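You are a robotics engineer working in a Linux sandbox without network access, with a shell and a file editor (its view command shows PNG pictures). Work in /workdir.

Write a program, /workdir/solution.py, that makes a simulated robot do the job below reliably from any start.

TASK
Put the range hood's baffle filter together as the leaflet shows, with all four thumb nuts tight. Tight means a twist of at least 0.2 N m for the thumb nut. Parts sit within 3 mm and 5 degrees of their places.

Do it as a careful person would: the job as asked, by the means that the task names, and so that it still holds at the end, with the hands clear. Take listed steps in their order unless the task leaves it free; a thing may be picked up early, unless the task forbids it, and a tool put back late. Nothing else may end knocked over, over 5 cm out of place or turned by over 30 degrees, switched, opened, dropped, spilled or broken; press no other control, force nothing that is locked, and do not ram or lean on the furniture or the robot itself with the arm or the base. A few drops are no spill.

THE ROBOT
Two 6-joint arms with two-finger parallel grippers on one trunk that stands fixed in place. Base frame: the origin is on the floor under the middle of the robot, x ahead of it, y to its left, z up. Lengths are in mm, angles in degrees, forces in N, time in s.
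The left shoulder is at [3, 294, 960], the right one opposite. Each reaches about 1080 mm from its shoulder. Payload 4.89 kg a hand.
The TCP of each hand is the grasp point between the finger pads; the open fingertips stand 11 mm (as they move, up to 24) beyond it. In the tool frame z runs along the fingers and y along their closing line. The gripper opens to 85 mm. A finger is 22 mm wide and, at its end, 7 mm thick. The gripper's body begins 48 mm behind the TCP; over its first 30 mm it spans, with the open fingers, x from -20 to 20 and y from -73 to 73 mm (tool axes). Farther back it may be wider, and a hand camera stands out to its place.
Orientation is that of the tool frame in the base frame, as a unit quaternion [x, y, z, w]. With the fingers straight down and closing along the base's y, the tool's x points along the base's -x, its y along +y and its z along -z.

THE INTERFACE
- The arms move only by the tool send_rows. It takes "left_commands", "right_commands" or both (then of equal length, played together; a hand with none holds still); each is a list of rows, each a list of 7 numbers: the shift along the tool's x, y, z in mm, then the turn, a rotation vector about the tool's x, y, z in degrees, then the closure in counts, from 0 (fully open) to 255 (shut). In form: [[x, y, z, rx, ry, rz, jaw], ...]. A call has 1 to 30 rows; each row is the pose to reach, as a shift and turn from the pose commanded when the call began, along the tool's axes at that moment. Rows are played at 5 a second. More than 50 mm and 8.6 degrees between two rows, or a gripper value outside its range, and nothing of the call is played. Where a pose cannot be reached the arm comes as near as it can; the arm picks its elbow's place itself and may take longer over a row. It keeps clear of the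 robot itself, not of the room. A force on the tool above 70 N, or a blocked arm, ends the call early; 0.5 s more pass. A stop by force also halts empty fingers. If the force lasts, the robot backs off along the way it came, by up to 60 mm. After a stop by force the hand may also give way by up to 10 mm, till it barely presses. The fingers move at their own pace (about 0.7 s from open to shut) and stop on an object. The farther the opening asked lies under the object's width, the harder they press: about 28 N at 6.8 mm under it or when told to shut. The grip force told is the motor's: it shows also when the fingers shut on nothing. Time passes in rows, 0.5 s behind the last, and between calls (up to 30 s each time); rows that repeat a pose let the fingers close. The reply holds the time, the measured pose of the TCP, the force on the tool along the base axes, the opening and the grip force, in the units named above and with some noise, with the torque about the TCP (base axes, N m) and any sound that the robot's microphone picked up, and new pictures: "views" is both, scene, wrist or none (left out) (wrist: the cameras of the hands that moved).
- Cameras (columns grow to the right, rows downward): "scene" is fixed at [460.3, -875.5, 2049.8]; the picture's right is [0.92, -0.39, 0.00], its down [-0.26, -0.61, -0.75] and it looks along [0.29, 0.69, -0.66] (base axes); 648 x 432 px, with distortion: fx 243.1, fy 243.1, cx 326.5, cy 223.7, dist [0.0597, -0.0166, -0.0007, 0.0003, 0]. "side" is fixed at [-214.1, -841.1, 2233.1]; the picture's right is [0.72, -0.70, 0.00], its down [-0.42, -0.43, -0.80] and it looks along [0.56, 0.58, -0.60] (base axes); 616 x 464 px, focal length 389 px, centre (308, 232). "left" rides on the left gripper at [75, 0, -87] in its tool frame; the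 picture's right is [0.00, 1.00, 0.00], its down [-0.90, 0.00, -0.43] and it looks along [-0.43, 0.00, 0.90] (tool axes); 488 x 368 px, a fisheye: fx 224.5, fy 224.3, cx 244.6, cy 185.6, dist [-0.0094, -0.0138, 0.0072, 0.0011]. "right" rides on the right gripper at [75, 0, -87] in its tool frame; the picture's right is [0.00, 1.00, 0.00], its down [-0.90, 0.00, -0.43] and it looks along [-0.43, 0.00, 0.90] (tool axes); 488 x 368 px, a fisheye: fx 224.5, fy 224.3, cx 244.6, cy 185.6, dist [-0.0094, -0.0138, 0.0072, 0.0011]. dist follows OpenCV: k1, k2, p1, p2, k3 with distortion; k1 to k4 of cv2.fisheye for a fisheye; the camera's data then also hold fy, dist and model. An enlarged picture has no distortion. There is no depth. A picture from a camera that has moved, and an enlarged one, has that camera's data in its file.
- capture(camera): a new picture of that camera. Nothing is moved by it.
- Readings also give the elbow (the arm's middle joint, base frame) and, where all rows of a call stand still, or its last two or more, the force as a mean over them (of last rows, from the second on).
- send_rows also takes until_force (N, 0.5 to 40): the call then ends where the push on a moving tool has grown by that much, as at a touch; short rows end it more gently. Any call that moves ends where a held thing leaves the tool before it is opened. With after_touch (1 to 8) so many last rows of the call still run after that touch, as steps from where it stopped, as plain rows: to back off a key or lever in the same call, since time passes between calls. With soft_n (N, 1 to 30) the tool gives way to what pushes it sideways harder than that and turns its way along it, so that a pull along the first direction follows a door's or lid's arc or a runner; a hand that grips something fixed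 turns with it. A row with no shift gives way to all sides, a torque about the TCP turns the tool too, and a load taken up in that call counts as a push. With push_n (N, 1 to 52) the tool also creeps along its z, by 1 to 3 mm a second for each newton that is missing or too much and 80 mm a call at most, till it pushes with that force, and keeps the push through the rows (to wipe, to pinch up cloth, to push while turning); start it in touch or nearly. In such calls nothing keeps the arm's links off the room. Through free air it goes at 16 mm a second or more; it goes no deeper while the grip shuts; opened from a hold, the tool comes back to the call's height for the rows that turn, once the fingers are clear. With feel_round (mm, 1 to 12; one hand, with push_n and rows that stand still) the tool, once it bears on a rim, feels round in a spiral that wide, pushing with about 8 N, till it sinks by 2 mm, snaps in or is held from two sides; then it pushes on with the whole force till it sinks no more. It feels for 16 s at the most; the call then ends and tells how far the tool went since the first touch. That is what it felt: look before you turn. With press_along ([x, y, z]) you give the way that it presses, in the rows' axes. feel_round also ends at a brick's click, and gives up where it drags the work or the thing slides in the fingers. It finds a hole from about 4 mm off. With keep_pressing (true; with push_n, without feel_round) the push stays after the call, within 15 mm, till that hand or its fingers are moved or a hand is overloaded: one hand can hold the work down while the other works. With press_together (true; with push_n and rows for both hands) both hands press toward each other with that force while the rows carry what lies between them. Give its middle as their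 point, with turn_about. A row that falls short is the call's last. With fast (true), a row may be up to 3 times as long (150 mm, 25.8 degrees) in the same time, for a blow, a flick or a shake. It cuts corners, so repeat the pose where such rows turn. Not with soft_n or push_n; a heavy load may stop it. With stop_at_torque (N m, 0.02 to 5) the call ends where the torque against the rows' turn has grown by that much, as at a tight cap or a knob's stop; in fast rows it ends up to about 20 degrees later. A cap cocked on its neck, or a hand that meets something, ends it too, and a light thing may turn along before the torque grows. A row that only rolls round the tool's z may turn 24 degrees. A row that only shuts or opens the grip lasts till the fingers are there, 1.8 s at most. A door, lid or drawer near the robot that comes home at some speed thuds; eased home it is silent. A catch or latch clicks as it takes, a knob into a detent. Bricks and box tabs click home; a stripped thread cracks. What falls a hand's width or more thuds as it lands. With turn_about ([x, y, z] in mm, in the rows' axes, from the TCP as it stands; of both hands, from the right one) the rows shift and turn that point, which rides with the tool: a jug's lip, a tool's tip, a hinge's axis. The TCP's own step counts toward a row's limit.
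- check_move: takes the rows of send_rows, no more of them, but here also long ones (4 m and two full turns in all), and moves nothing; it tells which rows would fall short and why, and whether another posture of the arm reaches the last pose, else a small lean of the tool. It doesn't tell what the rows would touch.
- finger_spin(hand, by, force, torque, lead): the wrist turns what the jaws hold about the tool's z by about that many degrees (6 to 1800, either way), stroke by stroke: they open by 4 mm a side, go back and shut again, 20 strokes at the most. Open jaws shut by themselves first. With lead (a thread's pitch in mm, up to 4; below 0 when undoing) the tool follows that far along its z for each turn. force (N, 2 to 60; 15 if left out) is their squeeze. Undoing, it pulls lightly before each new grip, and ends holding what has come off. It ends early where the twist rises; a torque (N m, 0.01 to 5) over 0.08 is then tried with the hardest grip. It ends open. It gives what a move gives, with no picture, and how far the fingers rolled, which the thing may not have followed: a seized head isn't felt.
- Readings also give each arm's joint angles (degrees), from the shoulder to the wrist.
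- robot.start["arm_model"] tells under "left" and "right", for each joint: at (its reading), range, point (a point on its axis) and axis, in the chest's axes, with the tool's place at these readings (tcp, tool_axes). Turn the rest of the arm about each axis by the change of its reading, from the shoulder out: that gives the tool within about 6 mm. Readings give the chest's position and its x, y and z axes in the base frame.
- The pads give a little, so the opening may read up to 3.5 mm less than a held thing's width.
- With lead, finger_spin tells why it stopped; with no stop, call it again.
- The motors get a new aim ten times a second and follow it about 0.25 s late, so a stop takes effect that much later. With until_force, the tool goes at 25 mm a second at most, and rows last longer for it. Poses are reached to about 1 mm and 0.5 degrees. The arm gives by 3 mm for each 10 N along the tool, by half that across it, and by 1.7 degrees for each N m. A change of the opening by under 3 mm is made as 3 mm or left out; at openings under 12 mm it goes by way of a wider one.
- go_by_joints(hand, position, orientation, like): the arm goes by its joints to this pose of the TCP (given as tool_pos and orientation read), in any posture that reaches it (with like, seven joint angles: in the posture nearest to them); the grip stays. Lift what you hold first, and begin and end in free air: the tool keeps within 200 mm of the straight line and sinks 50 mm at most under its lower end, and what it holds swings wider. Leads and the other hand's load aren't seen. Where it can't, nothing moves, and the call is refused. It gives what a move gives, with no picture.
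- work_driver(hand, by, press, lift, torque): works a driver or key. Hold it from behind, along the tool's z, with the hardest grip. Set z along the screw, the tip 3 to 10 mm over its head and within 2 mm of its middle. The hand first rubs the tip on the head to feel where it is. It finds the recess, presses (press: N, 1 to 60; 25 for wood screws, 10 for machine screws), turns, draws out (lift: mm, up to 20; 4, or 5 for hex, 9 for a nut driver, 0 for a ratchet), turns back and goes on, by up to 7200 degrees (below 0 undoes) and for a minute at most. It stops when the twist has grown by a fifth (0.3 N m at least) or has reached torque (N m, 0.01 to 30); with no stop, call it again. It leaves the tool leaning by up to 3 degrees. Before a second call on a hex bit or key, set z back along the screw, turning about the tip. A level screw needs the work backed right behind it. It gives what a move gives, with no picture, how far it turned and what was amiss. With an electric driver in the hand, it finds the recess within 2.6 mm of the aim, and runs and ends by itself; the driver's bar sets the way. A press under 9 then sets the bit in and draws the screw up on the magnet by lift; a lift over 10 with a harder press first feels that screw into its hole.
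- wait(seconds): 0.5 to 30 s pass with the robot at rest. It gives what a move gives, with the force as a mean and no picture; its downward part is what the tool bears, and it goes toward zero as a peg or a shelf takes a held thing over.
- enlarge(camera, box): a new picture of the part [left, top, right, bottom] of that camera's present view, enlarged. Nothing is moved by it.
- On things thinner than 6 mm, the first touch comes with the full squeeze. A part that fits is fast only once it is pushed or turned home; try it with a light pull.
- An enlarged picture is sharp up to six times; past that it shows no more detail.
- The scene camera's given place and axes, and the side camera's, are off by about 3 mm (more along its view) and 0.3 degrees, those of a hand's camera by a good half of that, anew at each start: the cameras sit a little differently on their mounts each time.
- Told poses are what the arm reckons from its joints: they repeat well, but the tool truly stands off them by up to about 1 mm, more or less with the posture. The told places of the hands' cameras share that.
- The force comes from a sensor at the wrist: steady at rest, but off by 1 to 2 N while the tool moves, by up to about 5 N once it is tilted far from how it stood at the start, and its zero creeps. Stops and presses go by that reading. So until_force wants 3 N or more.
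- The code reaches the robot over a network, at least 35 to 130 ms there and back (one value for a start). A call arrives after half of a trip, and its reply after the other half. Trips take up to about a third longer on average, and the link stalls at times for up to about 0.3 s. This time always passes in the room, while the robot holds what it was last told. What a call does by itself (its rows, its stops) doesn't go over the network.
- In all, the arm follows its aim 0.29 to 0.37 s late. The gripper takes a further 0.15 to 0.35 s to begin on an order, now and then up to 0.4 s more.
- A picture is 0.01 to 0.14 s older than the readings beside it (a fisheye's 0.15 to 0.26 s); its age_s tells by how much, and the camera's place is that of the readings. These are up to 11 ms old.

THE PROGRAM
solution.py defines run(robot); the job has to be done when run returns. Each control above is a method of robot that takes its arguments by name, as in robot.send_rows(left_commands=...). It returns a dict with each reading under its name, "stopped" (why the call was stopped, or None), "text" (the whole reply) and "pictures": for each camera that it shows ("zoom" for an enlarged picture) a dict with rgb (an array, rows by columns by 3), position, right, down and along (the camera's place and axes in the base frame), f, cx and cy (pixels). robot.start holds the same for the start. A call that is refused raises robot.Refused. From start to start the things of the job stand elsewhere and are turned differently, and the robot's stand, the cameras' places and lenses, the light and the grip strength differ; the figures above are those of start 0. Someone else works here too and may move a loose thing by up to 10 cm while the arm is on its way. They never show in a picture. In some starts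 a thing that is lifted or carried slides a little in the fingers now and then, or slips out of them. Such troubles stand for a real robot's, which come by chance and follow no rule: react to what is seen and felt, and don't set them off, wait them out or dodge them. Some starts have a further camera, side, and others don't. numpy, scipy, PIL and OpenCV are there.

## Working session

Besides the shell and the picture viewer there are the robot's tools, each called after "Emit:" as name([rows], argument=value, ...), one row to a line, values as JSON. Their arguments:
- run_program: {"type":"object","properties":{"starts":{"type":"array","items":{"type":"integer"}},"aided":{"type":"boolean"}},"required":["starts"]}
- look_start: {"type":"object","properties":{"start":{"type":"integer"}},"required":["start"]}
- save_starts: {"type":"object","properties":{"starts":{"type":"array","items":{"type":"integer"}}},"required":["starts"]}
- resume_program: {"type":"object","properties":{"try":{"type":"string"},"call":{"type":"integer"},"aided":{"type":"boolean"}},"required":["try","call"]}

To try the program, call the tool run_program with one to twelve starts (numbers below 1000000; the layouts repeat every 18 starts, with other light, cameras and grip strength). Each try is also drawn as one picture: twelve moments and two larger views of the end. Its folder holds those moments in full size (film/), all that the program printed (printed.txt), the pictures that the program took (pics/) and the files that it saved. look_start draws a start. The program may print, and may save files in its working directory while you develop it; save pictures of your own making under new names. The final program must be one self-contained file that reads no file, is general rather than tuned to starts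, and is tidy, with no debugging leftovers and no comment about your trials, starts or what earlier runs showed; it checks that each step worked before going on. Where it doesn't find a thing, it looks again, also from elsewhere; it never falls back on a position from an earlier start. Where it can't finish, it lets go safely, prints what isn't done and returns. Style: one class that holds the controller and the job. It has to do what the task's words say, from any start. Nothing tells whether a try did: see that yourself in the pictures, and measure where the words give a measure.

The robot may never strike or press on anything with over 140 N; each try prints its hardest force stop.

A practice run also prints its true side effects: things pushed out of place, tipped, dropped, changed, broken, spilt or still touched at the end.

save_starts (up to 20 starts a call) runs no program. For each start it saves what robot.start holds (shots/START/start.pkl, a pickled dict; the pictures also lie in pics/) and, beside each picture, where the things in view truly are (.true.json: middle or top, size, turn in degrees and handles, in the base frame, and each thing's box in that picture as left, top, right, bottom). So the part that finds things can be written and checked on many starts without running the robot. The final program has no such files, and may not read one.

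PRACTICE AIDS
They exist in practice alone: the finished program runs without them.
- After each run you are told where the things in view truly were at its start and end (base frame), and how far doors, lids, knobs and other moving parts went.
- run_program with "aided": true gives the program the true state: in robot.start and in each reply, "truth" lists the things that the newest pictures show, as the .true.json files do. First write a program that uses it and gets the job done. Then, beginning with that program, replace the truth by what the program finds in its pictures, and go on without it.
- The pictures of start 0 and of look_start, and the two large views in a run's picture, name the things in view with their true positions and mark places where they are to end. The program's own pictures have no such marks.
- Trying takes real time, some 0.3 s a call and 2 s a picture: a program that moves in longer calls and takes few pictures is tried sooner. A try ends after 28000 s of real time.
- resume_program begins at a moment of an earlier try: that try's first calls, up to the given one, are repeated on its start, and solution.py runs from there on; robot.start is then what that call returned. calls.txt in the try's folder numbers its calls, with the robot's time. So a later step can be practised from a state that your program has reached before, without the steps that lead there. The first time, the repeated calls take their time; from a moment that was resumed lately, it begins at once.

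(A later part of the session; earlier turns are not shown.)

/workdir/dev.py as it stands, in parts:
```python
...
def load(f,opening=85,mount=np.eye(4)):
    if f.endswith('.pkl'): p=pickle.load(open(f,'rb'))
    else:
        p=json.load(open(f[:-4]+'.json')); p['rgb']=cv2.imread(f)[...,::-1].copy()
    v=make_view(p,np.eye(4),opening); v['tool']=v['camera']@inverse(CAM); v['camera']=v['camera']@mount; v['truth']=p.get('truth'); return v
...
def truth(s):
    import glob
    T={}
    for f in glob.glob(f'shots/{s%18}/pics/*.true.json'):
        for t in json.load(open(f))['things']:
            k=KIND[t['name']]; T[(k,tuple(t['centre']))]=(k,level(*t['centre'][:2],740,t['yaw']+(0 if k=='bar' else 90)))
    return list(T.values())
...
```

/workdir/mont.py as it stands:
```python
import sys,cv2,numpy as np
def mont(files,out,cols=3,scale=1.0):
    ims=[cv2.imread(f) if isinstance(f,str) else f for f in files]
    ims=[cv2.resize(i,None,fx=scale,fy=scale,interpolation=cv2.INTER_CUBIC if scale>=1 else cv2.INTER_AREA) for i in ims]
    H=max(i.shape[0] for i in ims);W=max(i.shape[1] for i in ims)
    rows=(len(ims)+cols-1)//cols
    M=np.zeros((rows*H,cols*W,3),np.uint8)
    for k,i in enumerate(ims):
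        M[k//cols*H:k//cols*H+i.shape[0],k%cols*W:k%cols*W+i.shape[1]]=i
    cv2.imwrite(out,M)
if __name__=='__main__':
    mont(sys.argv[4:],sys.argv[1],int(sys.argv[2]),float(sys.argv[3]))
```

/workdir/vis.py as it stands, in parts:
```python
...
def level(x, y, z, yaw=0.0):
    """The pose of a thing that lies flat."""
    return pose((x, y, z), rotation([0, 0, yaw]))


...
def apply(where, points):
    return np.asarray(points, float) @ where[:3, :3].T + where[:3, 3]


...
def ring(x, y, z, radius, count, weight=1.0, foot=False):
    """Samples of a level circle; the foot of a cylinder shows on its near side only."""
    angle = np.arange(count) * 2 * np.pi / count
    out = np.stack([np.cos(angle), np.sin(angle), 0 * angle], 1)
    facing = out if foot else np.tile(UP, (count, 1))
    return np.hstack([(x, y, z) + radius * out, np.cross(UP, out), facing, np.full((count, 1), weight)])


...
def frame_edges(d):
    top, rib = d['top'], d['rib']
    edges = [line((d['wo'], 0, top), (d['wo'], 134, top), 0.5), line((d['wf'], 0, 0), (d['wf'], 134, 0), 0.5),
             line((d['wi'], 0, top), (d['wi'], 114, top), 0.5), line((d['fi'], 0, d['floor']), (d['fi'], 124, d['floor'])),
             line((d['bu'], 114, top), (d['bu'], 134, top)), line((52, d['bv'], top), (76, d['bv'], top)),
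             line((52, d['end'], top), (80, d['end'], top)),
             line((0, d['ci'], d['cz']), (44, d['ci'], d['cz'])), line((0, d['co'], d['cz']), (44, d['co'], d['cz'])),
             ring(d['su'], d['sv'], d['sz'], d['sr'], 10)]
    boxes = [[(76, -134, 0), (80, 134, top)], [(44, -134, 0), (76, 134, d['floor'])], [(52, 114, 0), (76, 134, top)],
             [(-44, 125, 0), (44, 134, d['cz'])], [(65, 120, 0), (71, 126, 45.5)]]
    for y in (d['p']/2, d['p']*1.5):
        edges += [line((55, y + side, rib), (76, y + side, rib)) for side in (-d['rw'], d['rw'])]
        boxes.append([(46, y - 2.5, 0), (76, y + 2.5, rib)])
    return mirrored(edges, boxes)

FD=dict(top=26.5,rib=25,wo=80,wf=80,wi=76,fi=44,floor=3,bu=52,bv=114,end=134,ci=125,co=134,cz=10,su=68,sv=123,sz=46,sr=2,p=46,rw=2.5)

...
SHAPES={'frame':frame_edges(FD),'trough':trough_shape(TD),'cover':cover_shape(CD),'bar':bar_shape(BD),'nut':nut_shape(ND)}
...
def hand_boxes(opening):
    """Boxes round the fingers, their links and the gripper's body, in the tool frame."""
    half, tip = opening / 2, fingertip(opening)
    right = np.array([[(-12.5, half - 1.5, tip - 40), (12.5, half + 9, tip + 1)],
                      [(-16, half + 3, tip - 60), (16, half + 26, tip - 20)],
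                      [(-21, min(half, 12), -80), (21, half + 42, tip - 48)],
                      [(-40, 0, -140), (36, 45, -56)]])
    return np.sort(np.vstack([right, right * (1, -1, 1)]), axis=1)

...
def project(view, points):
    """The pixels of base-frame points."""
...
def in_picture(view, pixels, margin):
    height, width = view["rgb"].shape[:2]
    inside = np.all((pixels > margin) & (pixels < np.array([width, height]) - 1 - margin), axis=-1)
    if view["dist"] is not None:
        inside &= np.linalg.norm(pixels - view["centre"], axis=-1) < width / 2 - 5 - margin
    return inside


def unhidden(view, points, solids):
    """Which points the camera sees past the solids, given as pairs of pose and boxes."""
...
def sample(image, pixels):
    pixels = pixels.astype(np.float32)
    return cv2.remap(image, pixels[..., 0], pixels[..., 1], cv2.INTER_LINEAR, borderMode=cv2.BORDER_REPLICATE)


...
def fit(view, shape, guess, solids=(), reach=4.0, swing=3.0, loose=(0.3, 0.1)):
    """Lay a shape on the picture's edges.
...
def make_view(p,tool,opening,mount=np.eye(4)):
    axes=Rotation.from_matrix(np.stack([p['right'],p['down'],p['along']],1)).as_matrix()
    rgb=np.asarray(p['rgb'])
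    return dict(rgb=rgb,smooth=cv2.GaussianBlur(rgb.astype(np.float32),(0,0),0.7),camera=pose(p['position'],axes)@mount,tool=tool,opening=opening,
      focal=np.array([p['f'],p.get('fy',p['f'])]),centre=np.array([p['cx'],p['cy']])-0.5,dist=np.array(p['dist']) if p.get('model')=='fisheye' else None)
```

View /workdir/v/a.png

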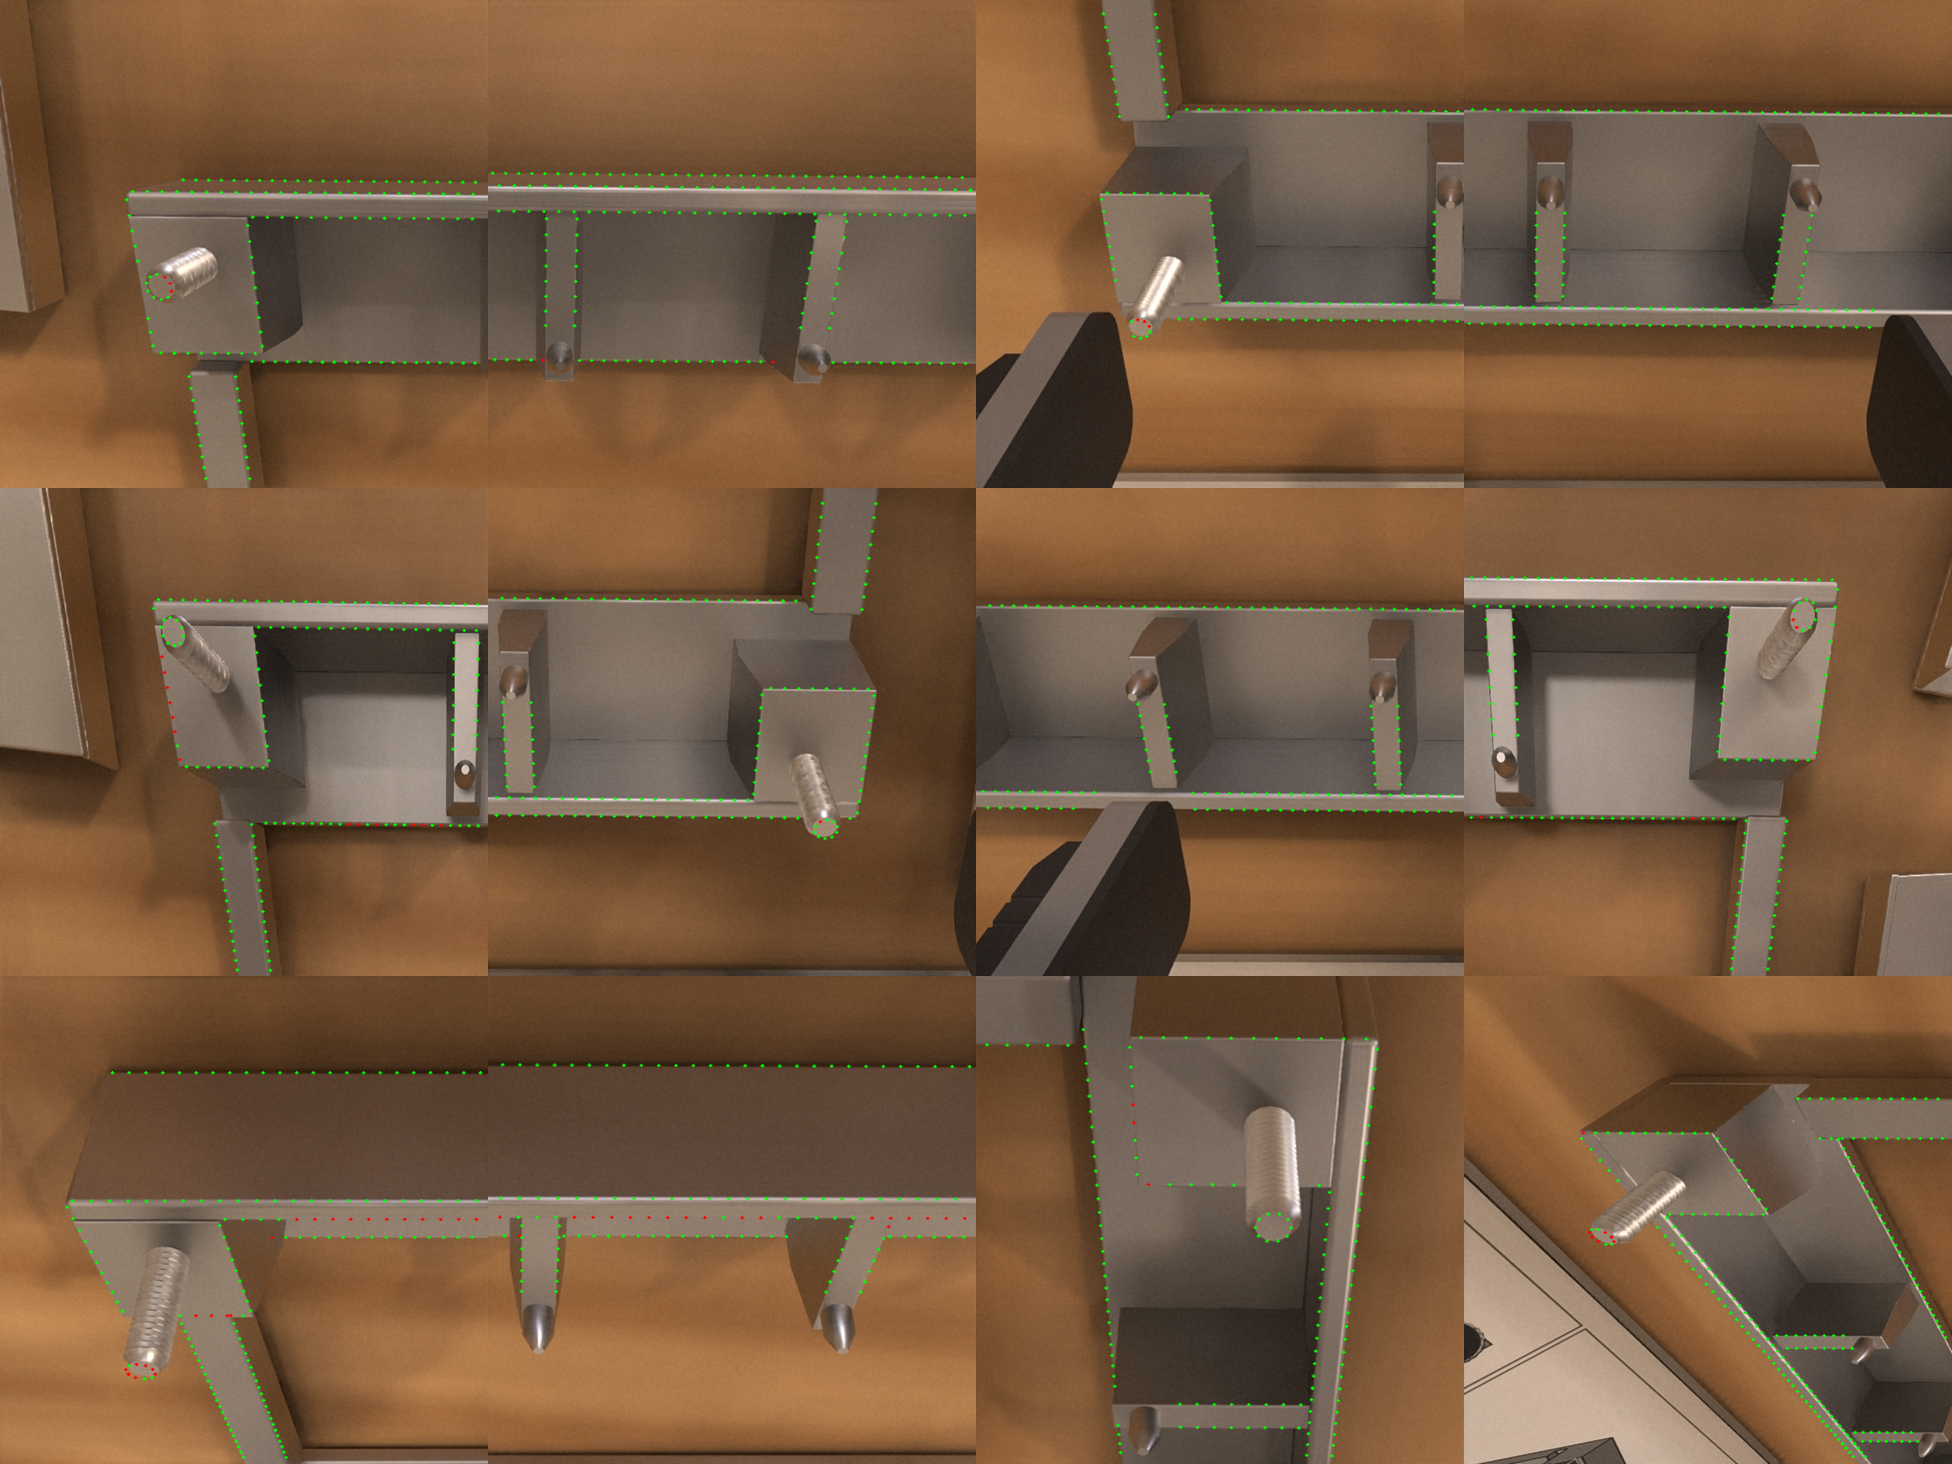

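```bash
cd /workdir; python3 - <<'E'
s=open('vis.py').read()
s=s.replace("FD=dict(top=26.5,rib=25,wo=80,wf=80,wi=76,fi=44,floor=3,bu=52,bv=114,end=134,ci=125,co=134,cz=10,su=68,sv=123,sz=46,sr=2,p=46,rw=2.5)",
"FD=dict(top=25.4,rib=23.7,wo=80,wf=80,wi=76,fi=44,floor=3.1,bu=52,bv=113.8,end=134,ci=124.4,co=134,cz=10.2,su=68,sv=123,sz=44.4,sr=2,p=46,rw=2.6)")
s=s.replace("(71, 126, 45.5)","(71, 126, 44)").replace("np.array([p['cx'],p['cy']])-0.5","np.array([p['cx'],p['cy']])-0.6")
s=s.replace("""    right = np.array([[(-12.5, half - 1.5, tip - 40), (12.5, half + 9, tip + 1)],
                      [(-16, half + 3, tip - 60), (16, half + 26, tip - 20)],
                      [(-21, min(half, 12), -80), (21, half + 42, tip - 48)],
                      [(-40, 0, -140), (36, 45, -56)]])""","""    right = np.array([[(-12, half - 1, tip - 40), (12, half + 8.5, tip + 0.5)],
                      [(-14, half + 4, tip - 58), (14, half + 18, tip - 24)],
                      [(-20, half / 2 + 6, -90), (20, half + 33, tip - 46)],
                      [(-40, 0, -140), (24, 42, -52)]])""")
s+='''

CELL = 2.0


def top_view(view, height, solids=()):
    """The picture laid flat at this height: where each cell lies, how unlike wood and how dark it is, and if it is seen."""
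    eye = view["camera"][:3, 3]
    span = min(1.25 * (eye[2] - height), 420)
    offsets = np.arange(-span, span, CELL)
    points = np.stack(np.meshgrid(eye[0] + offsets, eye[1] + offsets, height), -1)[:, :, 0]
    pixels = project(view, points)
    seen = in_picture(view, pixels, 1)
    seen[seen] = unhidden(view, points[seen], solids)
    colour = sample(view["smooth"], pixels) + 4
    warmth = (colour[..., 0] - colour[..., 2]) / (colour[..., 0] + colour[..., 2])
    light = colour.mean(2)
    wooden = seen & (warmth > np.percentile(warmth[seen], 70)) & (light > np.percentile(light[seen], 30))
    if wooden.sum() < 50:
        wooden = seen
    foreign = np.clip((0.85 - warmth / np.median(warmth[wooden])) / 0.35, 0, 1)
    dark = np.clip((0.68 - light / np.median(light[wooden])) / 0.2, 0, 1)
    return {"points": points, "seen": seen, "foreign": foreign, "dark": dark, "light": light}
'''
open('vis.py','w').write(s)
E
cat > t2.py <<'E'
from dev import *
ims=[]
for s,n in [(2,'sl0'),(13,'sr0'),(9,'sl1'),(17,'sr2'),(0,'sr1'),(6,'sl0')]:
    v=load(f'runs/006_start{s}/{n}.pkl'); t=top_view(v,752)
    a=sample(v['rgb'],project(v,t['points']))[...,::-1]*t['seen'][...,None]
    b=(np.stack([t['foreign'],t['foreign']*(1-t['dark']),~t['seen']],-1)*255).astype(np.uint8)
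    ims+=[a,b]
mont(ims,'v/a.png',4,1.1)
E
python3 t2.py
```

```text
(no output)
```

View /workdir/v/a.png

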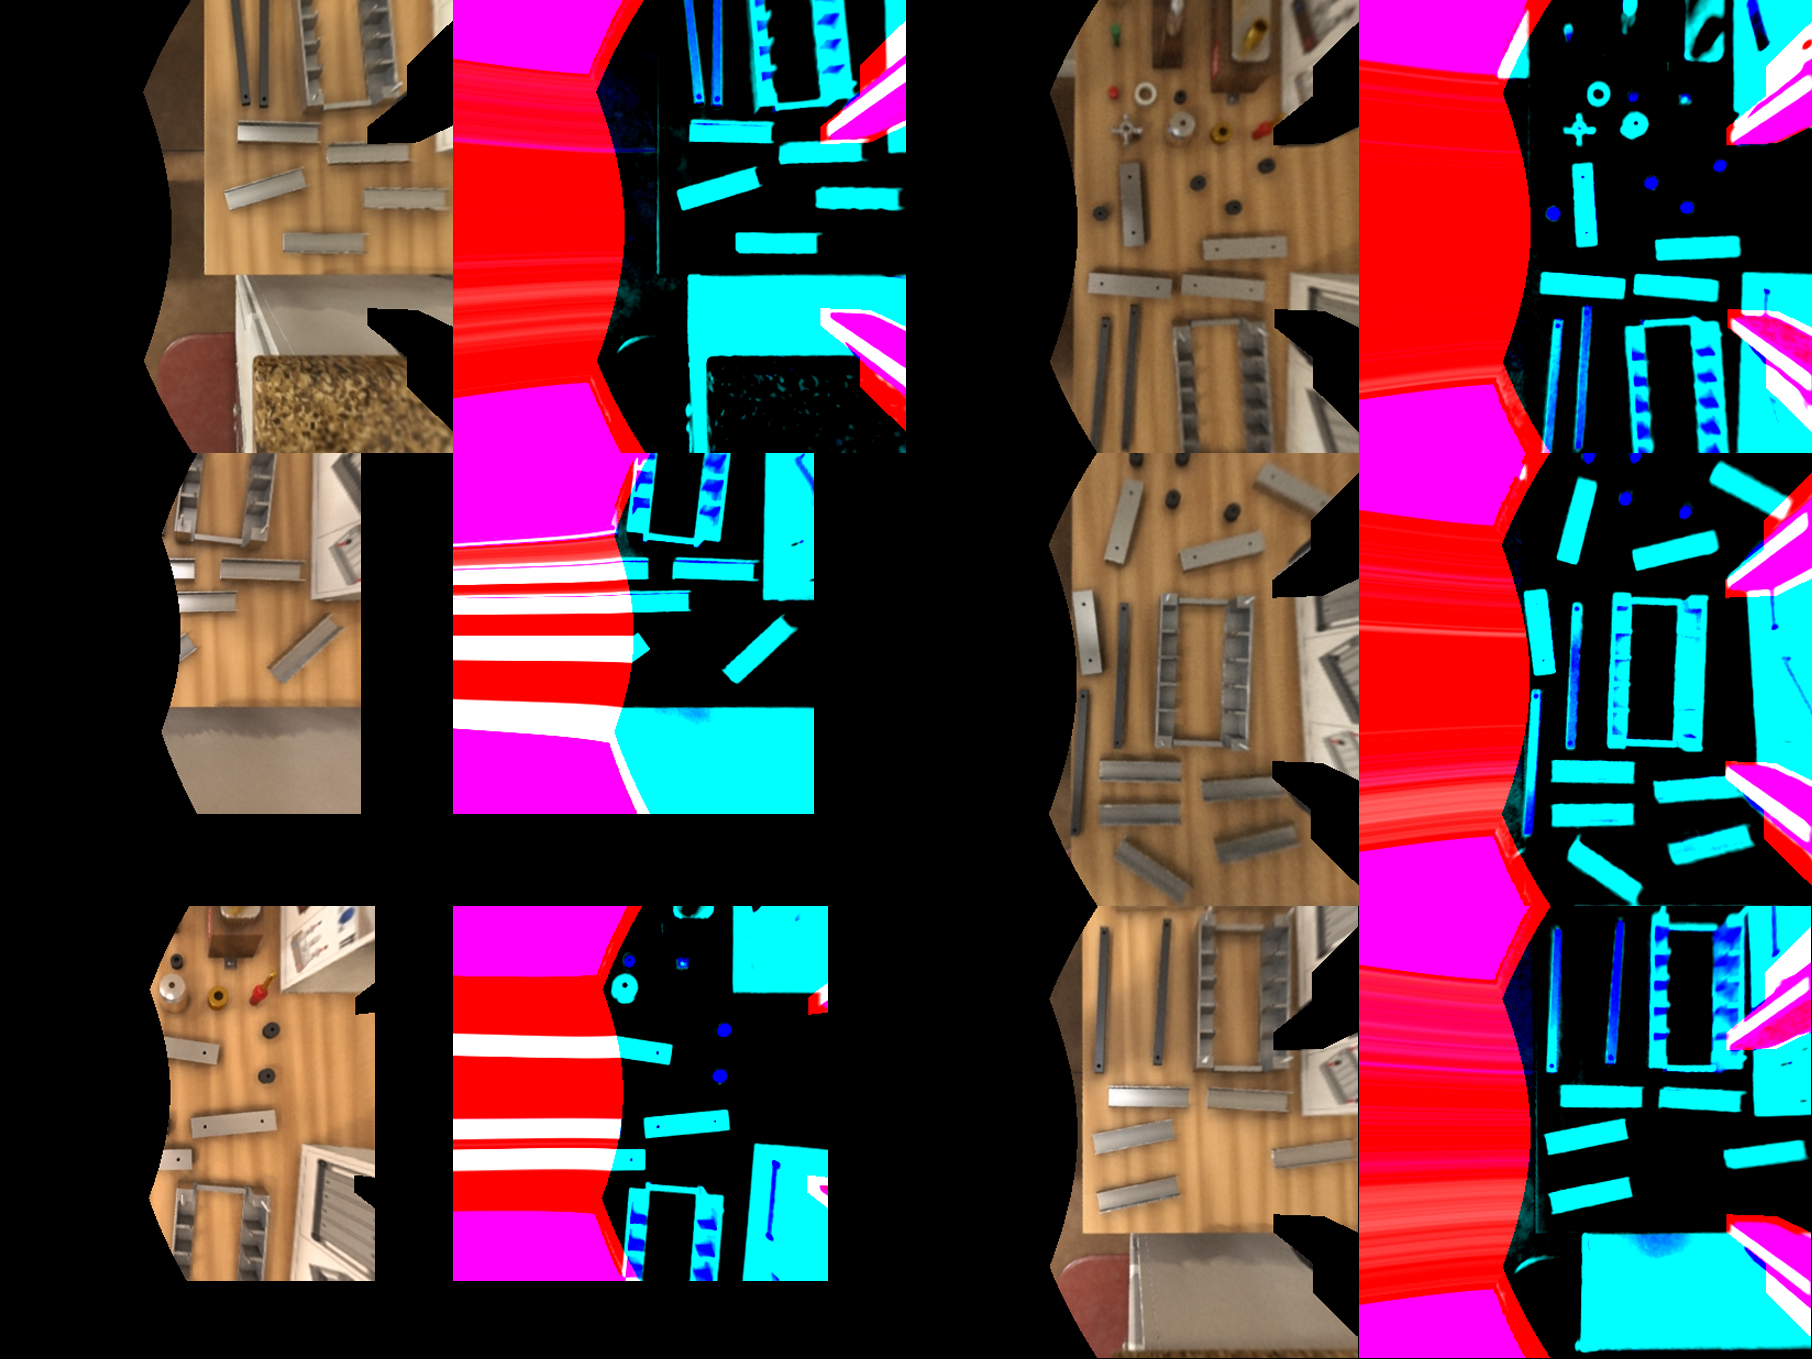

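```bash
cd /workdir; cat > t3.py <<'E'
from dev import *
ims=[]
for s,n in [(0,'sl0'),(0,'sl1'),(0,'sr2'),(0,'sr1')]:
    v=load(f'runs/006_start{s}/{n}.pkl'); ims.append(v['rgb'][...,::-1])
mont(ims,'v/a.png',2,2)
E
python3 t3.py; grep -h leaflet runs/006_start6/*.txt | head -1; python3 -c "
import pickle,glob
for f in sorted(glob.glob('runs/006*/*.pkl')):
    p=pickle.load(open(f,'rb'))
    if isinstance(p,dict):
        for t in p['truth'] or []:
            if t['name'] not in ('filter frame','grease trough','baffle cover','clamp bar','thumb nut'): print(f,t)
"
```

```text
runs/006_start6/fr1.pkl {'name': 'filter leaflet', 'centre': [1089.0, -133.0, 873.0], 'size': [420.0, 193.0, 265.0], 'yaw': -91.0, 'tilt': 0, 'foot_top_z': [740.0, 1005.0]}
runs/006_start6/fr2.pkl {'name': 'filter leaflet', 'centre': [1089.0, -133.0, 873.0], 'size': [420.0, 193.0, 265.0], 'yaw': -91.0, 'tilt': 0, 'foot_top_z': [740.0, 1005.0]}
runs/006_start6/fr3.pkl {'name': 'filter leaflet', 'centre': [1089.0, -133.0, 873.0], 'size': [420.0, 193.0, 265.0], 'yaw': -91.0, 'tilt': 0, 'foot_top_z': [740.0, 1005.0]}
runs/006_start6/sr1.pkl {'name': 'red cartridge', 'centre': [930.0, -605.0, 773.0], 'size': [26.0, 26.0, 66.0], 'yaw': -90.0, 'tilt': 0, 'foot_top_z': [740.0, 806.0]}
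```

View /workdir/v/a.png

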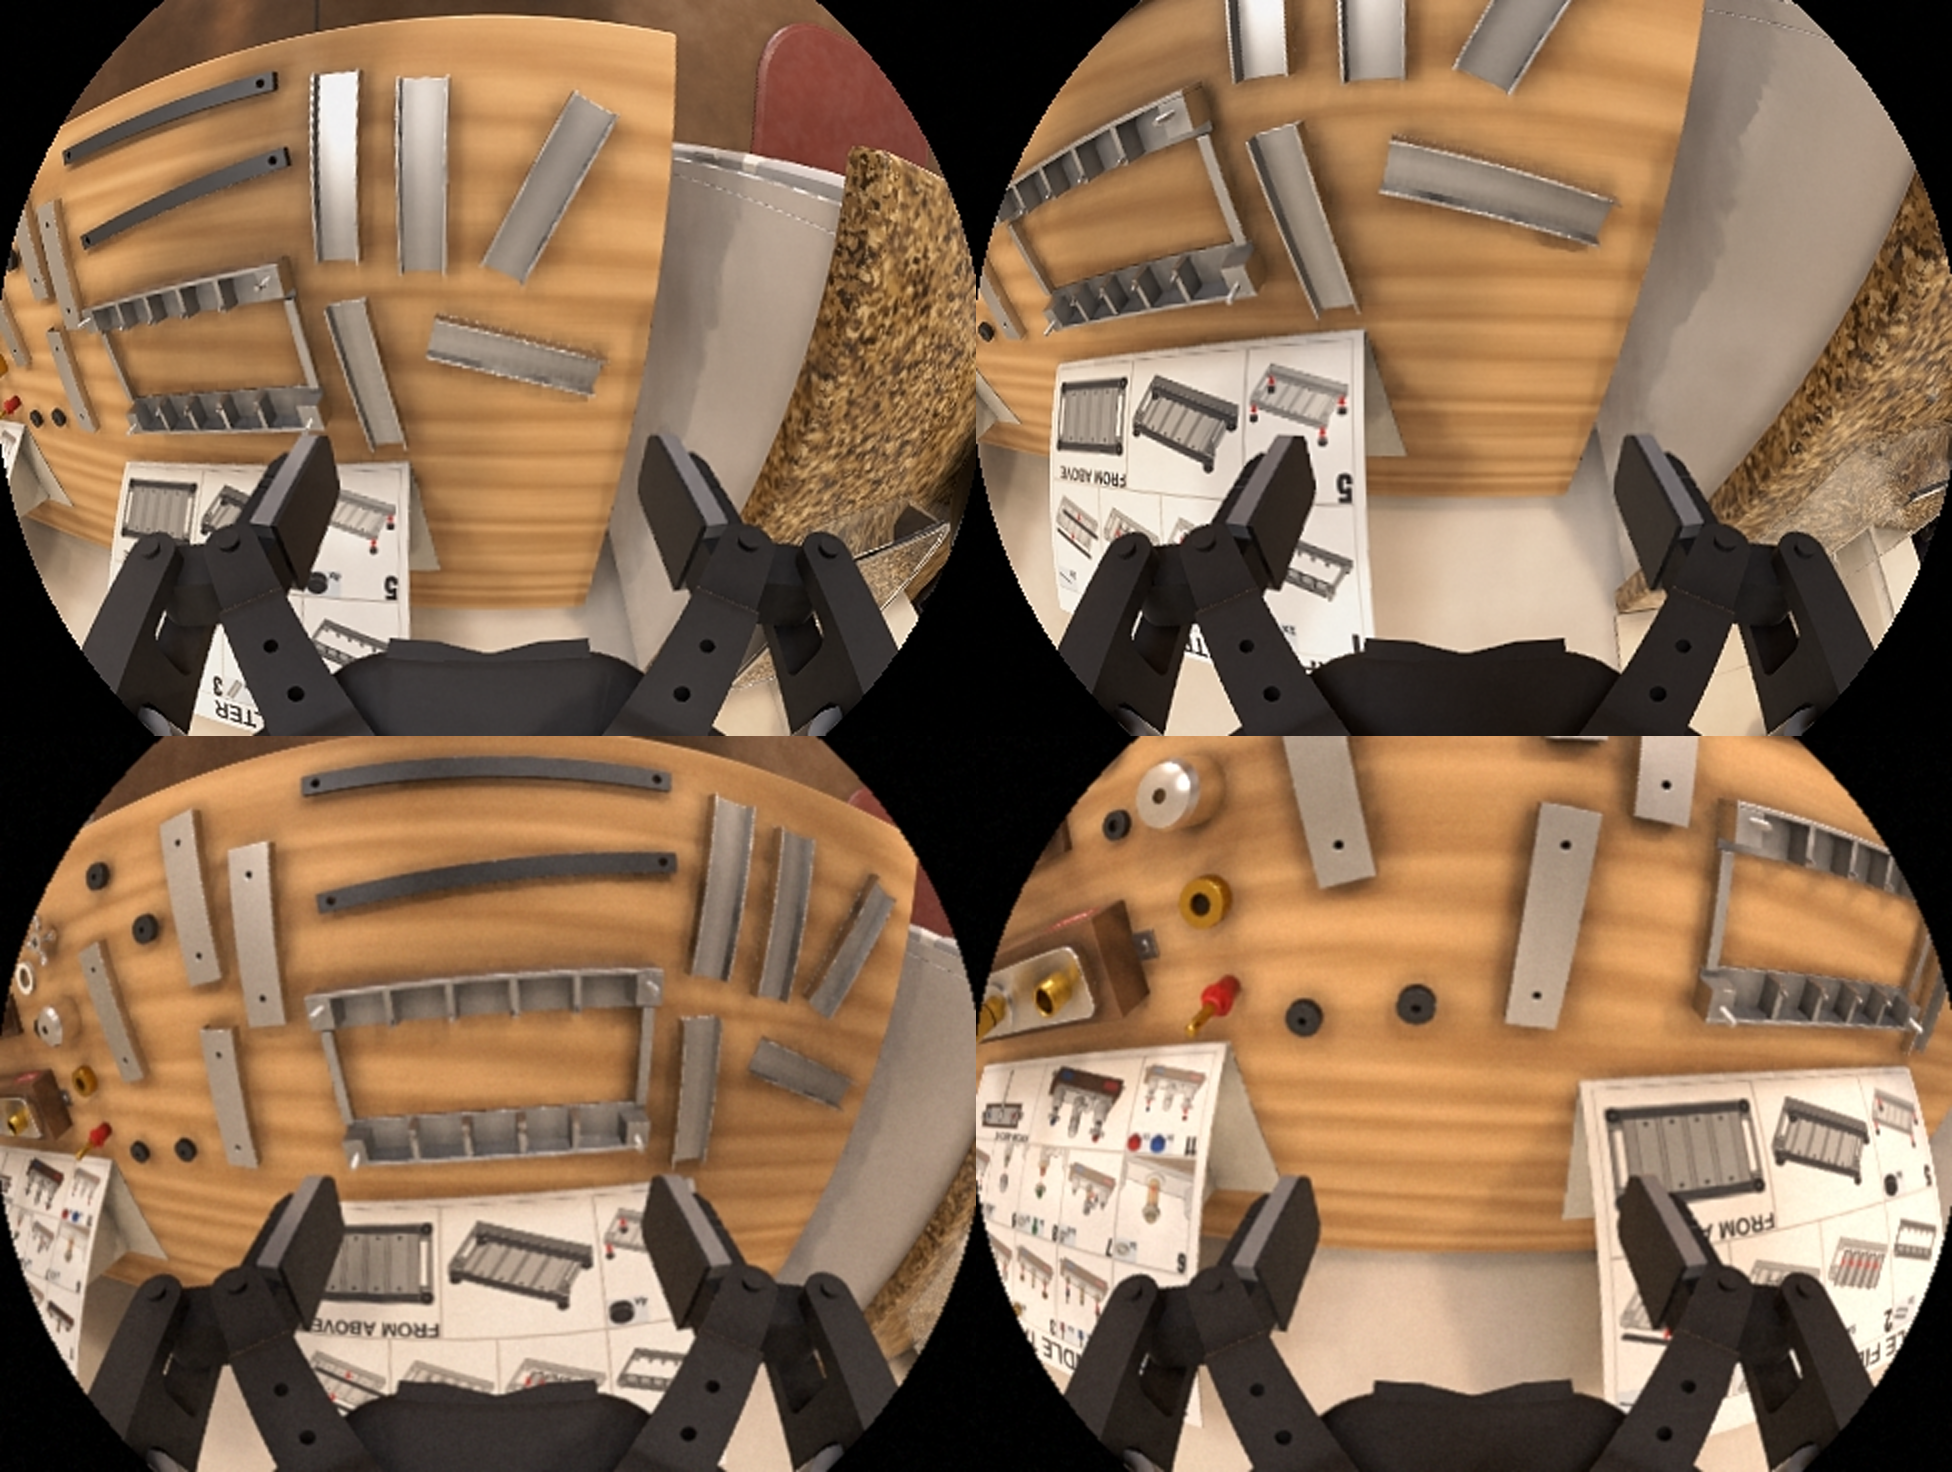

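```bash
cd /workdir; cat > t3.py <<'E'
from dev import *
a=load('runs/006_start0/sl0.pkl');b=load('runs/006_start2/sl0.pkl');c=load('runs/006_start0/sl1.pkl')
r=least_squares(lambda P:np.r_[project(a,P)-(425,74),project(b,P+(50,-50,0))-(385,113)],[700,350,900]);print('counter corner',r.x,r.fun)
for px in [(337,16),(292,301)]:
    print('table corner',least_squares(lambda P:project(a,np.r_[P,740])-px,[700,250]).x)
d=load('runs/006_start0/sr1.pkl')
for v,px in [(a,(205,231)),(a,(63,232)),(d,(302,173)),(d,(126,153)),(d,(121,129))]: print('foot',least_squares(lambda P:project(v,np.r_[P,745])-px,[900,0]).x)
l=load('runs/003_start0/leaf.pkl');l2=load('runs/002_start0/leaf.pkl')
r=least_squares(lambda P:np.r_[project(l,P)-np.array((205,265))/1.3,P[2]-1005],[1100,-350,1000]);print('leaflet top',r.x,r.fun)
E
python3 t3.py
```

```text
counter corner [658.49958398 293.5647489  895.42505147] [ 0.75947827  0.78517107 -0.69178898 -0.7688693 ]
table corner [582.84707627 250.87688944]
table corner [1280.4803114   253.31057398]
foot [983.04001732  31.12463336]
foot [1028.53665047 -398.98116459]
foot [1019.15121902 -385.07305327]
foot [ 977.78134416 -669.29504804]
foot [ 933.99830805 -665.16277245]
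leaflet top [ 949.6612641  -285.58478917 1005.        ] [0. 0. 0.]
```

```bash
cd /workdir; cat >> vis.py <<'E'


# Outlines seen from above, as boxes (x from, x to, y from, y to): those that show the thing and those that show wood.
OUTLINES = {
    "channel": (12, 0.68, [(-72, 72, -15, 15)], [(-70, 70, 23, 29), (-70, 70, -29, -23), (81, 89, -14, 14), (-89, -81, -14, 14)]),
    "bar": (9, 0.68, [(-131, 131, -5, 5)], [(-130, 130, 13, 19), (-130, 130, -19, -13), (139, 149, -6, 6), (-149, -139, -6, 6)]),
    "frame": (18, 0.68, [(52, 76, -130, 130), (-76, -52, -130, 130), (-40, 40, 127, 132), (-40, 40, -132, -127)],
              [(88, 96, -130, 130), (-96, -88, -130, 130), (-76, 76, 142, 150), (-76, 76, -150, -142)]),
}


def box_means(image, box):
    """For every cell, the image's mean over a box placed relative to that cell."""
    x0, x1, y0, y1 = np.rint(np.array(box) / CELL).astype(int)
    means = cv2.blur(image, (x1 - x0 + 1, y1 - y0 + 1), anchor=(0, 0))
    return cv2.warpAffine(means, np.float32([[1, 0, -x0], [0, 1, -y0]]), image.shape[::-1], borderValue=0.5)


def peaks(score, least, apart):
    """The cells, best first, where the score is at least so high and the highest within apart mm."""
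    size = 2 * int(apart / CELL) + 1
    rows, columns = np.nonzero((score >= least) & (score >= cv2.dilate(score, np.ones((size, size), np.uint8))))
    return sorted(zip(rows, columns), key=lambda cell: -score[cell])


def find_outlines(flat, names):
    """Places where the named outlines stand out from the wood: (name, x, y, yaw, score)."""
    image = np.where(flat["seen"], flat["foreign"], 0.5).astype(np.float32)
    pad = image.shape[0] // 5
    image = cv2.copyMakeBorder(image, pad, pad, pad, pad, cv2.BORDER_CONSTANT, value=0.5)
    size = image.shape[::-1]
    best = {name: np.full(image.shape, -1, np.float32) for name in names}
    best_yaw = {name: np.zeros(image.shape) for name in names}
    for yaw in np.arange(-90, 90, 2.5):
        turn = cv2.getRotationMatrix2D((size[0] / 2, size[1] / 2), yaw, 1)
        turned = cv2.warpAffine(image, turn, size, borderValue=0.5)
        for name in names:
            thing, wood = (sum(box_means(turned, box) for box in boxes) / len(boxes) for boxes in OUTLINES[name][2:])
            score = cv2.warpAffine(thing - wood, turn, size, flags=cv2.INTER_LINEAR | cv2.WARP_INVERSE_MAP)
            best_yaw[name][score > best[name]] = yaw
            best[name] = np.maximum(best[name], score)
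    corner = flat["points"][0, 0]
    return [(name, corner[0] + (column - pad) * CELL, corner[1] + (row - pad) * CELL, best_yaw[name][row, column], best[name][row, column])
            for name in names for row, column in peaks(best[name], OUTLINES[name][1], 12)]


def find_discs(flat):
    """Places of dark grey discs of a nut's size."""
    image = np.where(flat["seen"], flat["foreign"] * (0.3 + 0.7 * flat["dark"]), 0.4).astype(np.float32)
    radius = np.hypot(*np.mgrid[-12:13, -12:13]) * CELL
    inner, outer = (radius > 7) & (radius <= 12.5), (radius >= 18) & (radius <= 23)
    score = cv2.filter2D(image, -1, inner / inner.sum()) - 2 * cv2.filter2D(np.where(flat['seen'],flat['foreign'],.3).astype(np.float32), -1, outer / outer.sum())
    return [("nut", *flat["points"][cell][:2], 0.0, score[cell]) for cell in peaks(score, 0.35, 12)]


def hole_contrast(view, where, x, z):
    """How much darker than its surroundings a part is at both places (+-x, 0, z) that the camera sees."""
    contrasts = []
    for side in (-x, x):
        points = apply(where, np.vstack([ring(side, 0, z, radius, 12)[:, :3] for radius in (1.2, 7)]))
        pixels = project(view, points)
        if in_picture(view, pixels, 1).all() and unhidden(view, points, []).all():
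            light = sample(view["smooth"], pixels[None])[0].mean(1)
            contrasts.append(1 - light[:12].mean() / np.median(light[12:]))
    return np.mean(contrasts) if contrasts else None
E
cat > t4.py <<'E'
from dev import *
import time,collections
st=collections.defaultdict(list)
for s in (0,2,9,13,17,6):
    T=truth(s); got=set()
    for n in 'sl0 sl1 sr0 sr1 sr2 fr0'.split():
        v=load(f'runs/006_start{s}/{n}.pkl'); t0=time.time()
        fl=top_view(v,752); C=find_outlines(fl,['channel','bar','frame'])+find_discs(top_view(v,754)); t1=time.time()
        for name,x,y,yaw,sc in C:
            i=min(range(len(T)),key=lambda i:np.hypot(*(T[i][1][:2,3]-(x,y)))); d=np.hypot(*(T[i][1][:2,3]-(x,y))); k=T[i][0]
            ok=d<20 and (k==name or (name=='channel' and k in('trough','cover')))
            g=level(x,y,740,yaw); ex=[]
            for kk in (['trough','cover'] if name=='channel' else [name]):
                r=fit(v,SHAPES[kk],g,reach=7,swing=0 if kk=='nut' else 3,loose=(2,.3)); ex+=[r['quality'],r['share']] if r else [0,0]
            if name=='channel': ex.append(hole_contrast(v,r['pose'],51,15) or 0)
            if not ok: print('FALSE',s,n,name,round(x),round(y),round(sc,2),np.round(ex,2),k,round(d))
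            else: got.add(i); st[k].append([sc,d,np.hypot(*(T[i][1][:2,3]-r['pose'][:2,3])),*ex])
    print(s,'missing',[(T[i][0],T[i][1][:2,3]) for i in range(len(T)) if i not in got],round(t1-t0,2))
for k in st: print(k,len(st[k]),'\n',np.percentile(st[k],[0,10,50,90,100],axis=0).round(2))
E
python3 t4.py
```

```text
FALSE 0 sl0 channel 789 -134 0.7 [0.5  0.85 0.37 0.81 0.  ] frame 81
FALSE 0 sl1 channel 788 -141 0.83 [0.6  0.84 0.5  0.8  0.02] frame 79
FALSE 0 sr0 channel 798 -237 0.7 [0.41 0.84 0.29 0.81 0.08] frame 80
FALSE 0 sr0 nut 879 -716 0.45 [0.43 0.78] nut 143
FALSE 0 sr0 nut 779 -722 0.43 [0.37 0.79] cover 161
FALSE 0 sr1 channel 797 -232 0.76 [0.58 0.56 0.54 0.52 0.06] frame 78
FALSE 0 sr1 nut 784 -720 0.53 [0.38 0.78] cover 158
FALSE 0 sr1 nut 880 -716 0.45 [0.37 0.78] nut 142
FALSE 0 sr2 channel 787 -121 0.7 [0.31 0.84 0.33 0.81 0.06] frame 92
FALSE 0 sr2 channel 799 -253 0.69 [ 0.34  0.85  0.33  0.81 -0.01] frame 92
FALSE 0 sr2 bar 903 -177 0.73 [0.27 0.75] frame 47
FALSE 0 fr0 channel 786 -112 0.71 [0.39 0.85 0.4  0.81 0.15] frame 98
FALSE 0 fr0 channel 798 -258 0.71 [0.38 0.85 0.36 0.81 0.05] frame 96
FALSE 0 fr0 bar 900 -176 0.68 [0.26 0.65] frame 45
0 missing [] 0.91
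FALSE 2 sl0 bar 747 -177 0.68 [0.47 0.77] bar 70
FALSE 2 sr0 channel 816 -290 0.69 [ 0.43  0.84  0.32  0.81 -0.02] bar 81
FALSE 2 sr0 bar 930 -248 0.71 [0.26 0.77] frame 44
FALSE 2 sr1 channel 818 -287 0.74 [ 0.55  0.7   0.52  0.64 -0.06] bar 81
FALSE 2 sr2 channel 827 -175 0.69 [0.37 0.84 0.28 0.81 0.02] frame 89
FALSE 2 sr2 bar 929 -245 0.72 [0.23 0.76] frame 43
FALSE 2 sr2 bar 813 -237 0.69 [0.3  0.75] bar 67
FALSE 2 fr0 channel 816 -303 0.71 [0.36 0.85 0.3  0.81 0.04] bar 89
FALSE 2 fr0 channel 828 -167 0.7 [0.37 0.85 0.39 0.81 0.07] frame 94
FALSE 2 fr0 bar 928 -243 0.7 [0.24 0.69] frame 42
2 missing [] 0.79
FALSE 9 sl0 channel 754 -145 0.7 [ 0.53  0.85  0.42  0.81 -0.04] frame 82
FALSE 9 sl1 channel 881 -138 0.7 [0.4  0.84 0.37 0.81 0.07] frame 78
FALSE 9 sl1 channel 755 -146 0.69 [0.52 0.67 0.6  0.57 0.  ] frame 81
FALSE 9 sr0 channel 766 -249 0.71 [ 0.46  0.85  0.33  0.81 -0.02] frame 82
FALSE 9 sr0 nut 781 -723 0.45 [0.37 0.78] nut 168
FALSE 9 sr1 nut 784 -721 0.55 [0.38 0.78] nut 166
FALSE 9 sr2 channel 753 -136 0.71 [0.42 0.84 0.31 0.81 0.07] frame 88
FALSE 9 sr2 channel 769 -266 0.7 [0.4  0.85 0.32 0.81 0.02] frame 93
FALSE 9 sr2 bar 869 -186 0.72 [0.3  0.75] frame 47
FALSE 9 fr0 channel 754 -130 0.71 [0.38 0.85 0.38 0.81 0.06] frame 91
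FALSE 9 fr0 channel 770 -268 0.7 [0.33 0.85 0.37 0.81 0.06] frame 94
FALSE 9 fr0 bar 868 -186 0.68 [0.25 0.65] frame 45
9 missing [] 0.95
FALSE 13 sl1 channel 801 -122 0.69 [ 0.36  0.85  0.29  0.81 -0.13] frame 81
FALSE 13 sr0 channel 792 -225 0.71 [ 0.42  0.85  0.34  0.81 -0.15] frame 81
FALSE 13 sr1 channel 791 -222 0.74 [0.42 0.7  0.38 0.71 0.04] frame 80
FALSE 13 sr1 nut 784 -716 0.43 [0.36 0.78] nut 156
FALSE 13 sr2 channel 798 -109 0.7 [0.32 0.85 0.3  0.81 0.02] frame 92
FALSE 13 sr2 channel 790 -235 0.7 [0.32 0.84 0.3  0.81 0.09] frame 88
FALSE 13 sr2 bar 902 -179 0.72 [0.25 0.75] frame 44
FALSE 13 sr2 bar 786 -173 0.7 [0.34 0.75] frame 72
FALSE 13 fr0 channel 800 -104 0.71 [0.36 0.85 0.35 0.81 0.16] frame 95
FALSE 13 fr0 channel 790 -240 0.71 [0.32 0.85 0.42 0.81 0.03] frame 91
FALSE 13 fr0 bar 902 -180 0.69 [0.27 0.71] frame 44
13 missing [] 0.97
FALSE 17 sl0 channel 763 -141 0.71 [ 0.43  0.85  0.33  0.81 -0.08] frame 81
FALSE 17 sl0 bar 681 -133 0.69 [0.44 0.78] bar 53
FALSE 17 sl1 channel 765 -142 0.77 [0.52 0.68 0.55 0.63 0.04] frame 79
FALSE 17 sr0 channel 761 -249 0.72 [ 0.53  0.85  0.37  0.81 -0.1 ] frame 85
FALSE 17 sr0 nut 780 -723 0.49 [0.35 0.79] nut 136
FALSE 17 sr0 nut 878 -717 0.47 [0.38 0.78] nut 156
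FALSE 17 sr1 nut 783 -721 0.54 [0.39 0.78] nut 134
FALSE 17 sr1 nut 879 -715 0.48 [0.37 0.78] nut 156
FALSE 17 sr2 channel 757 -131 0.73 [0.43 0.84 0.38 0.81 0.04] frame 92
FALSE 17 sr2 channel 763 -263 0.72 [ 0.43  0.85  0.33  0.81 -0.04] frame 94
FALSE 17 sr2 bar 869 -191 0.73 [0.32 0.75] frame 44
FALSE 17 fr0 channel 757 -123 0.71 [0.38 0.85 0.4  0.81 0.12] frame 98
FALSE 17 fr0 channel 763 -267 0.71 [0.37 0.85 0.37 0.81 0.08] frame 97
FALSE 17 fr0 bar 867 -191 0.73 [0.21 0.71] frame 42
17 missing [] 0.73
FALSE 6 sl0 bar 916 -131 0.73 [0.28 0.77] frame 42
FALSE 6 sl1 channel 809 -78 0.69 [ 0.39  0.85  0.34  0.81 -0.09] frame 86
FALSE 6 sr0 bar 737 -208 0.7 [0.49 0.77] bar 58
FALSE 6 sr0 nut 781 -670 0.54 [0.23 0.78] nut 210
FALSE 6 sr0 nut 877 -666 0.48 [0.45 0.78] nut 228
FALSE 6 sr1 channel 813 -201 0.71 [ 0.61  0.7   0.57  0.7  -0.04] frame 90
FALSE 6 sr1 nut 785 -668 0.61 [0.41 0.78] nut 212
FALSE 6 sr1 nut 881 -664 0.56 [0.31 0.78] nut 227
FALSE 6 sr2 channel 810 -198 0.68 [0.38 0.84 0.3  0.81 0.08] bar 89
FALSE 6 sr2 bar 802 -136 0.73 [0.42 0.75] bar 68
FALSE 6 sr2 bar 916 -136 0.71 [0.32 0.76] frame 42
FALSE 6 fr0 channel 809 -71 0.7 [0.33 0.85 0.35 0.81 0.04] frame 91
FALSE 6 fr0 channel 813 -205 0.7 [0.33 0.85 0.35 0.81 0.02] frame 93
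FALSE 6 fr0 bar 917 -133 0.69 [0.25 0.68] frame 43
6 missing [] 0.71
trough 84 
 [[ 0.68  0.07  0.36  0.42  0.54  0.37  0.51 -0.04]
 [ 0.81  1.68  1.45  0.49  0.7   0.42  0.64 -0.02]
 [ 0.98  4.47  4.58  0.57  0.84  0.48  0.81 -0.  ]
 [ 1.    8.76  8.3   0.62  0.85  0.53  0.81  0.01]
 [ 1.   17.24 12.33  0.7   0.85  0.63  0.81  0.04]]
bar 39 
 [[ 0.72  0.24  0.36  0.38  0.56]
 [ 0.75  0.93  0.56  0.53  0.66]
 [ 0.94  2.52  1.99  0.65  0.75]
 [ 0.99  6.9   3.93  0.7   0.78]
 [ 1.   18.42 11.01  0.75  0.96]]
cover 70 
 [[0.69 0.33 0.07 0.43 0.6  0.58 0.56 0.14]
 [0.87 1.08 0.67 0.5  0.72 0.62 0.74 0.25]
 [0.99 2.86 1.9  0.56 0.84 0.67 0.81 0.47]
 [1.   4.94 3.14 0.63 0.85 0.72 0.81 0.69]
 [1.   8.61 7.41 0.67 0.85 0.77 0.82 0.81]]
nut 59 
 [[ 0.36  0.51  0.11  0.23  0.3 ]
 [ 0.6   1.75  1.21  0.4   0.75]
 [ 0.86  3.21  2.07  0.52  0.78]
 [ 0.95  5.89  3.91  0.64  0.79]
 [ 0.98  9.2  10.15  0.76  0.79]]
frame 18 
 [[0.68 1.78 0.62 0.46 0.78]
 [0.69 3.46 1.12 0.5  0.81]
 [0.8  4.75 2.02 0.58 0.86]
 [0.93 5.85 3.39 0.62 0.9 ]
 [0.95 8.17 5.09 0.64 0.9 ]]
```

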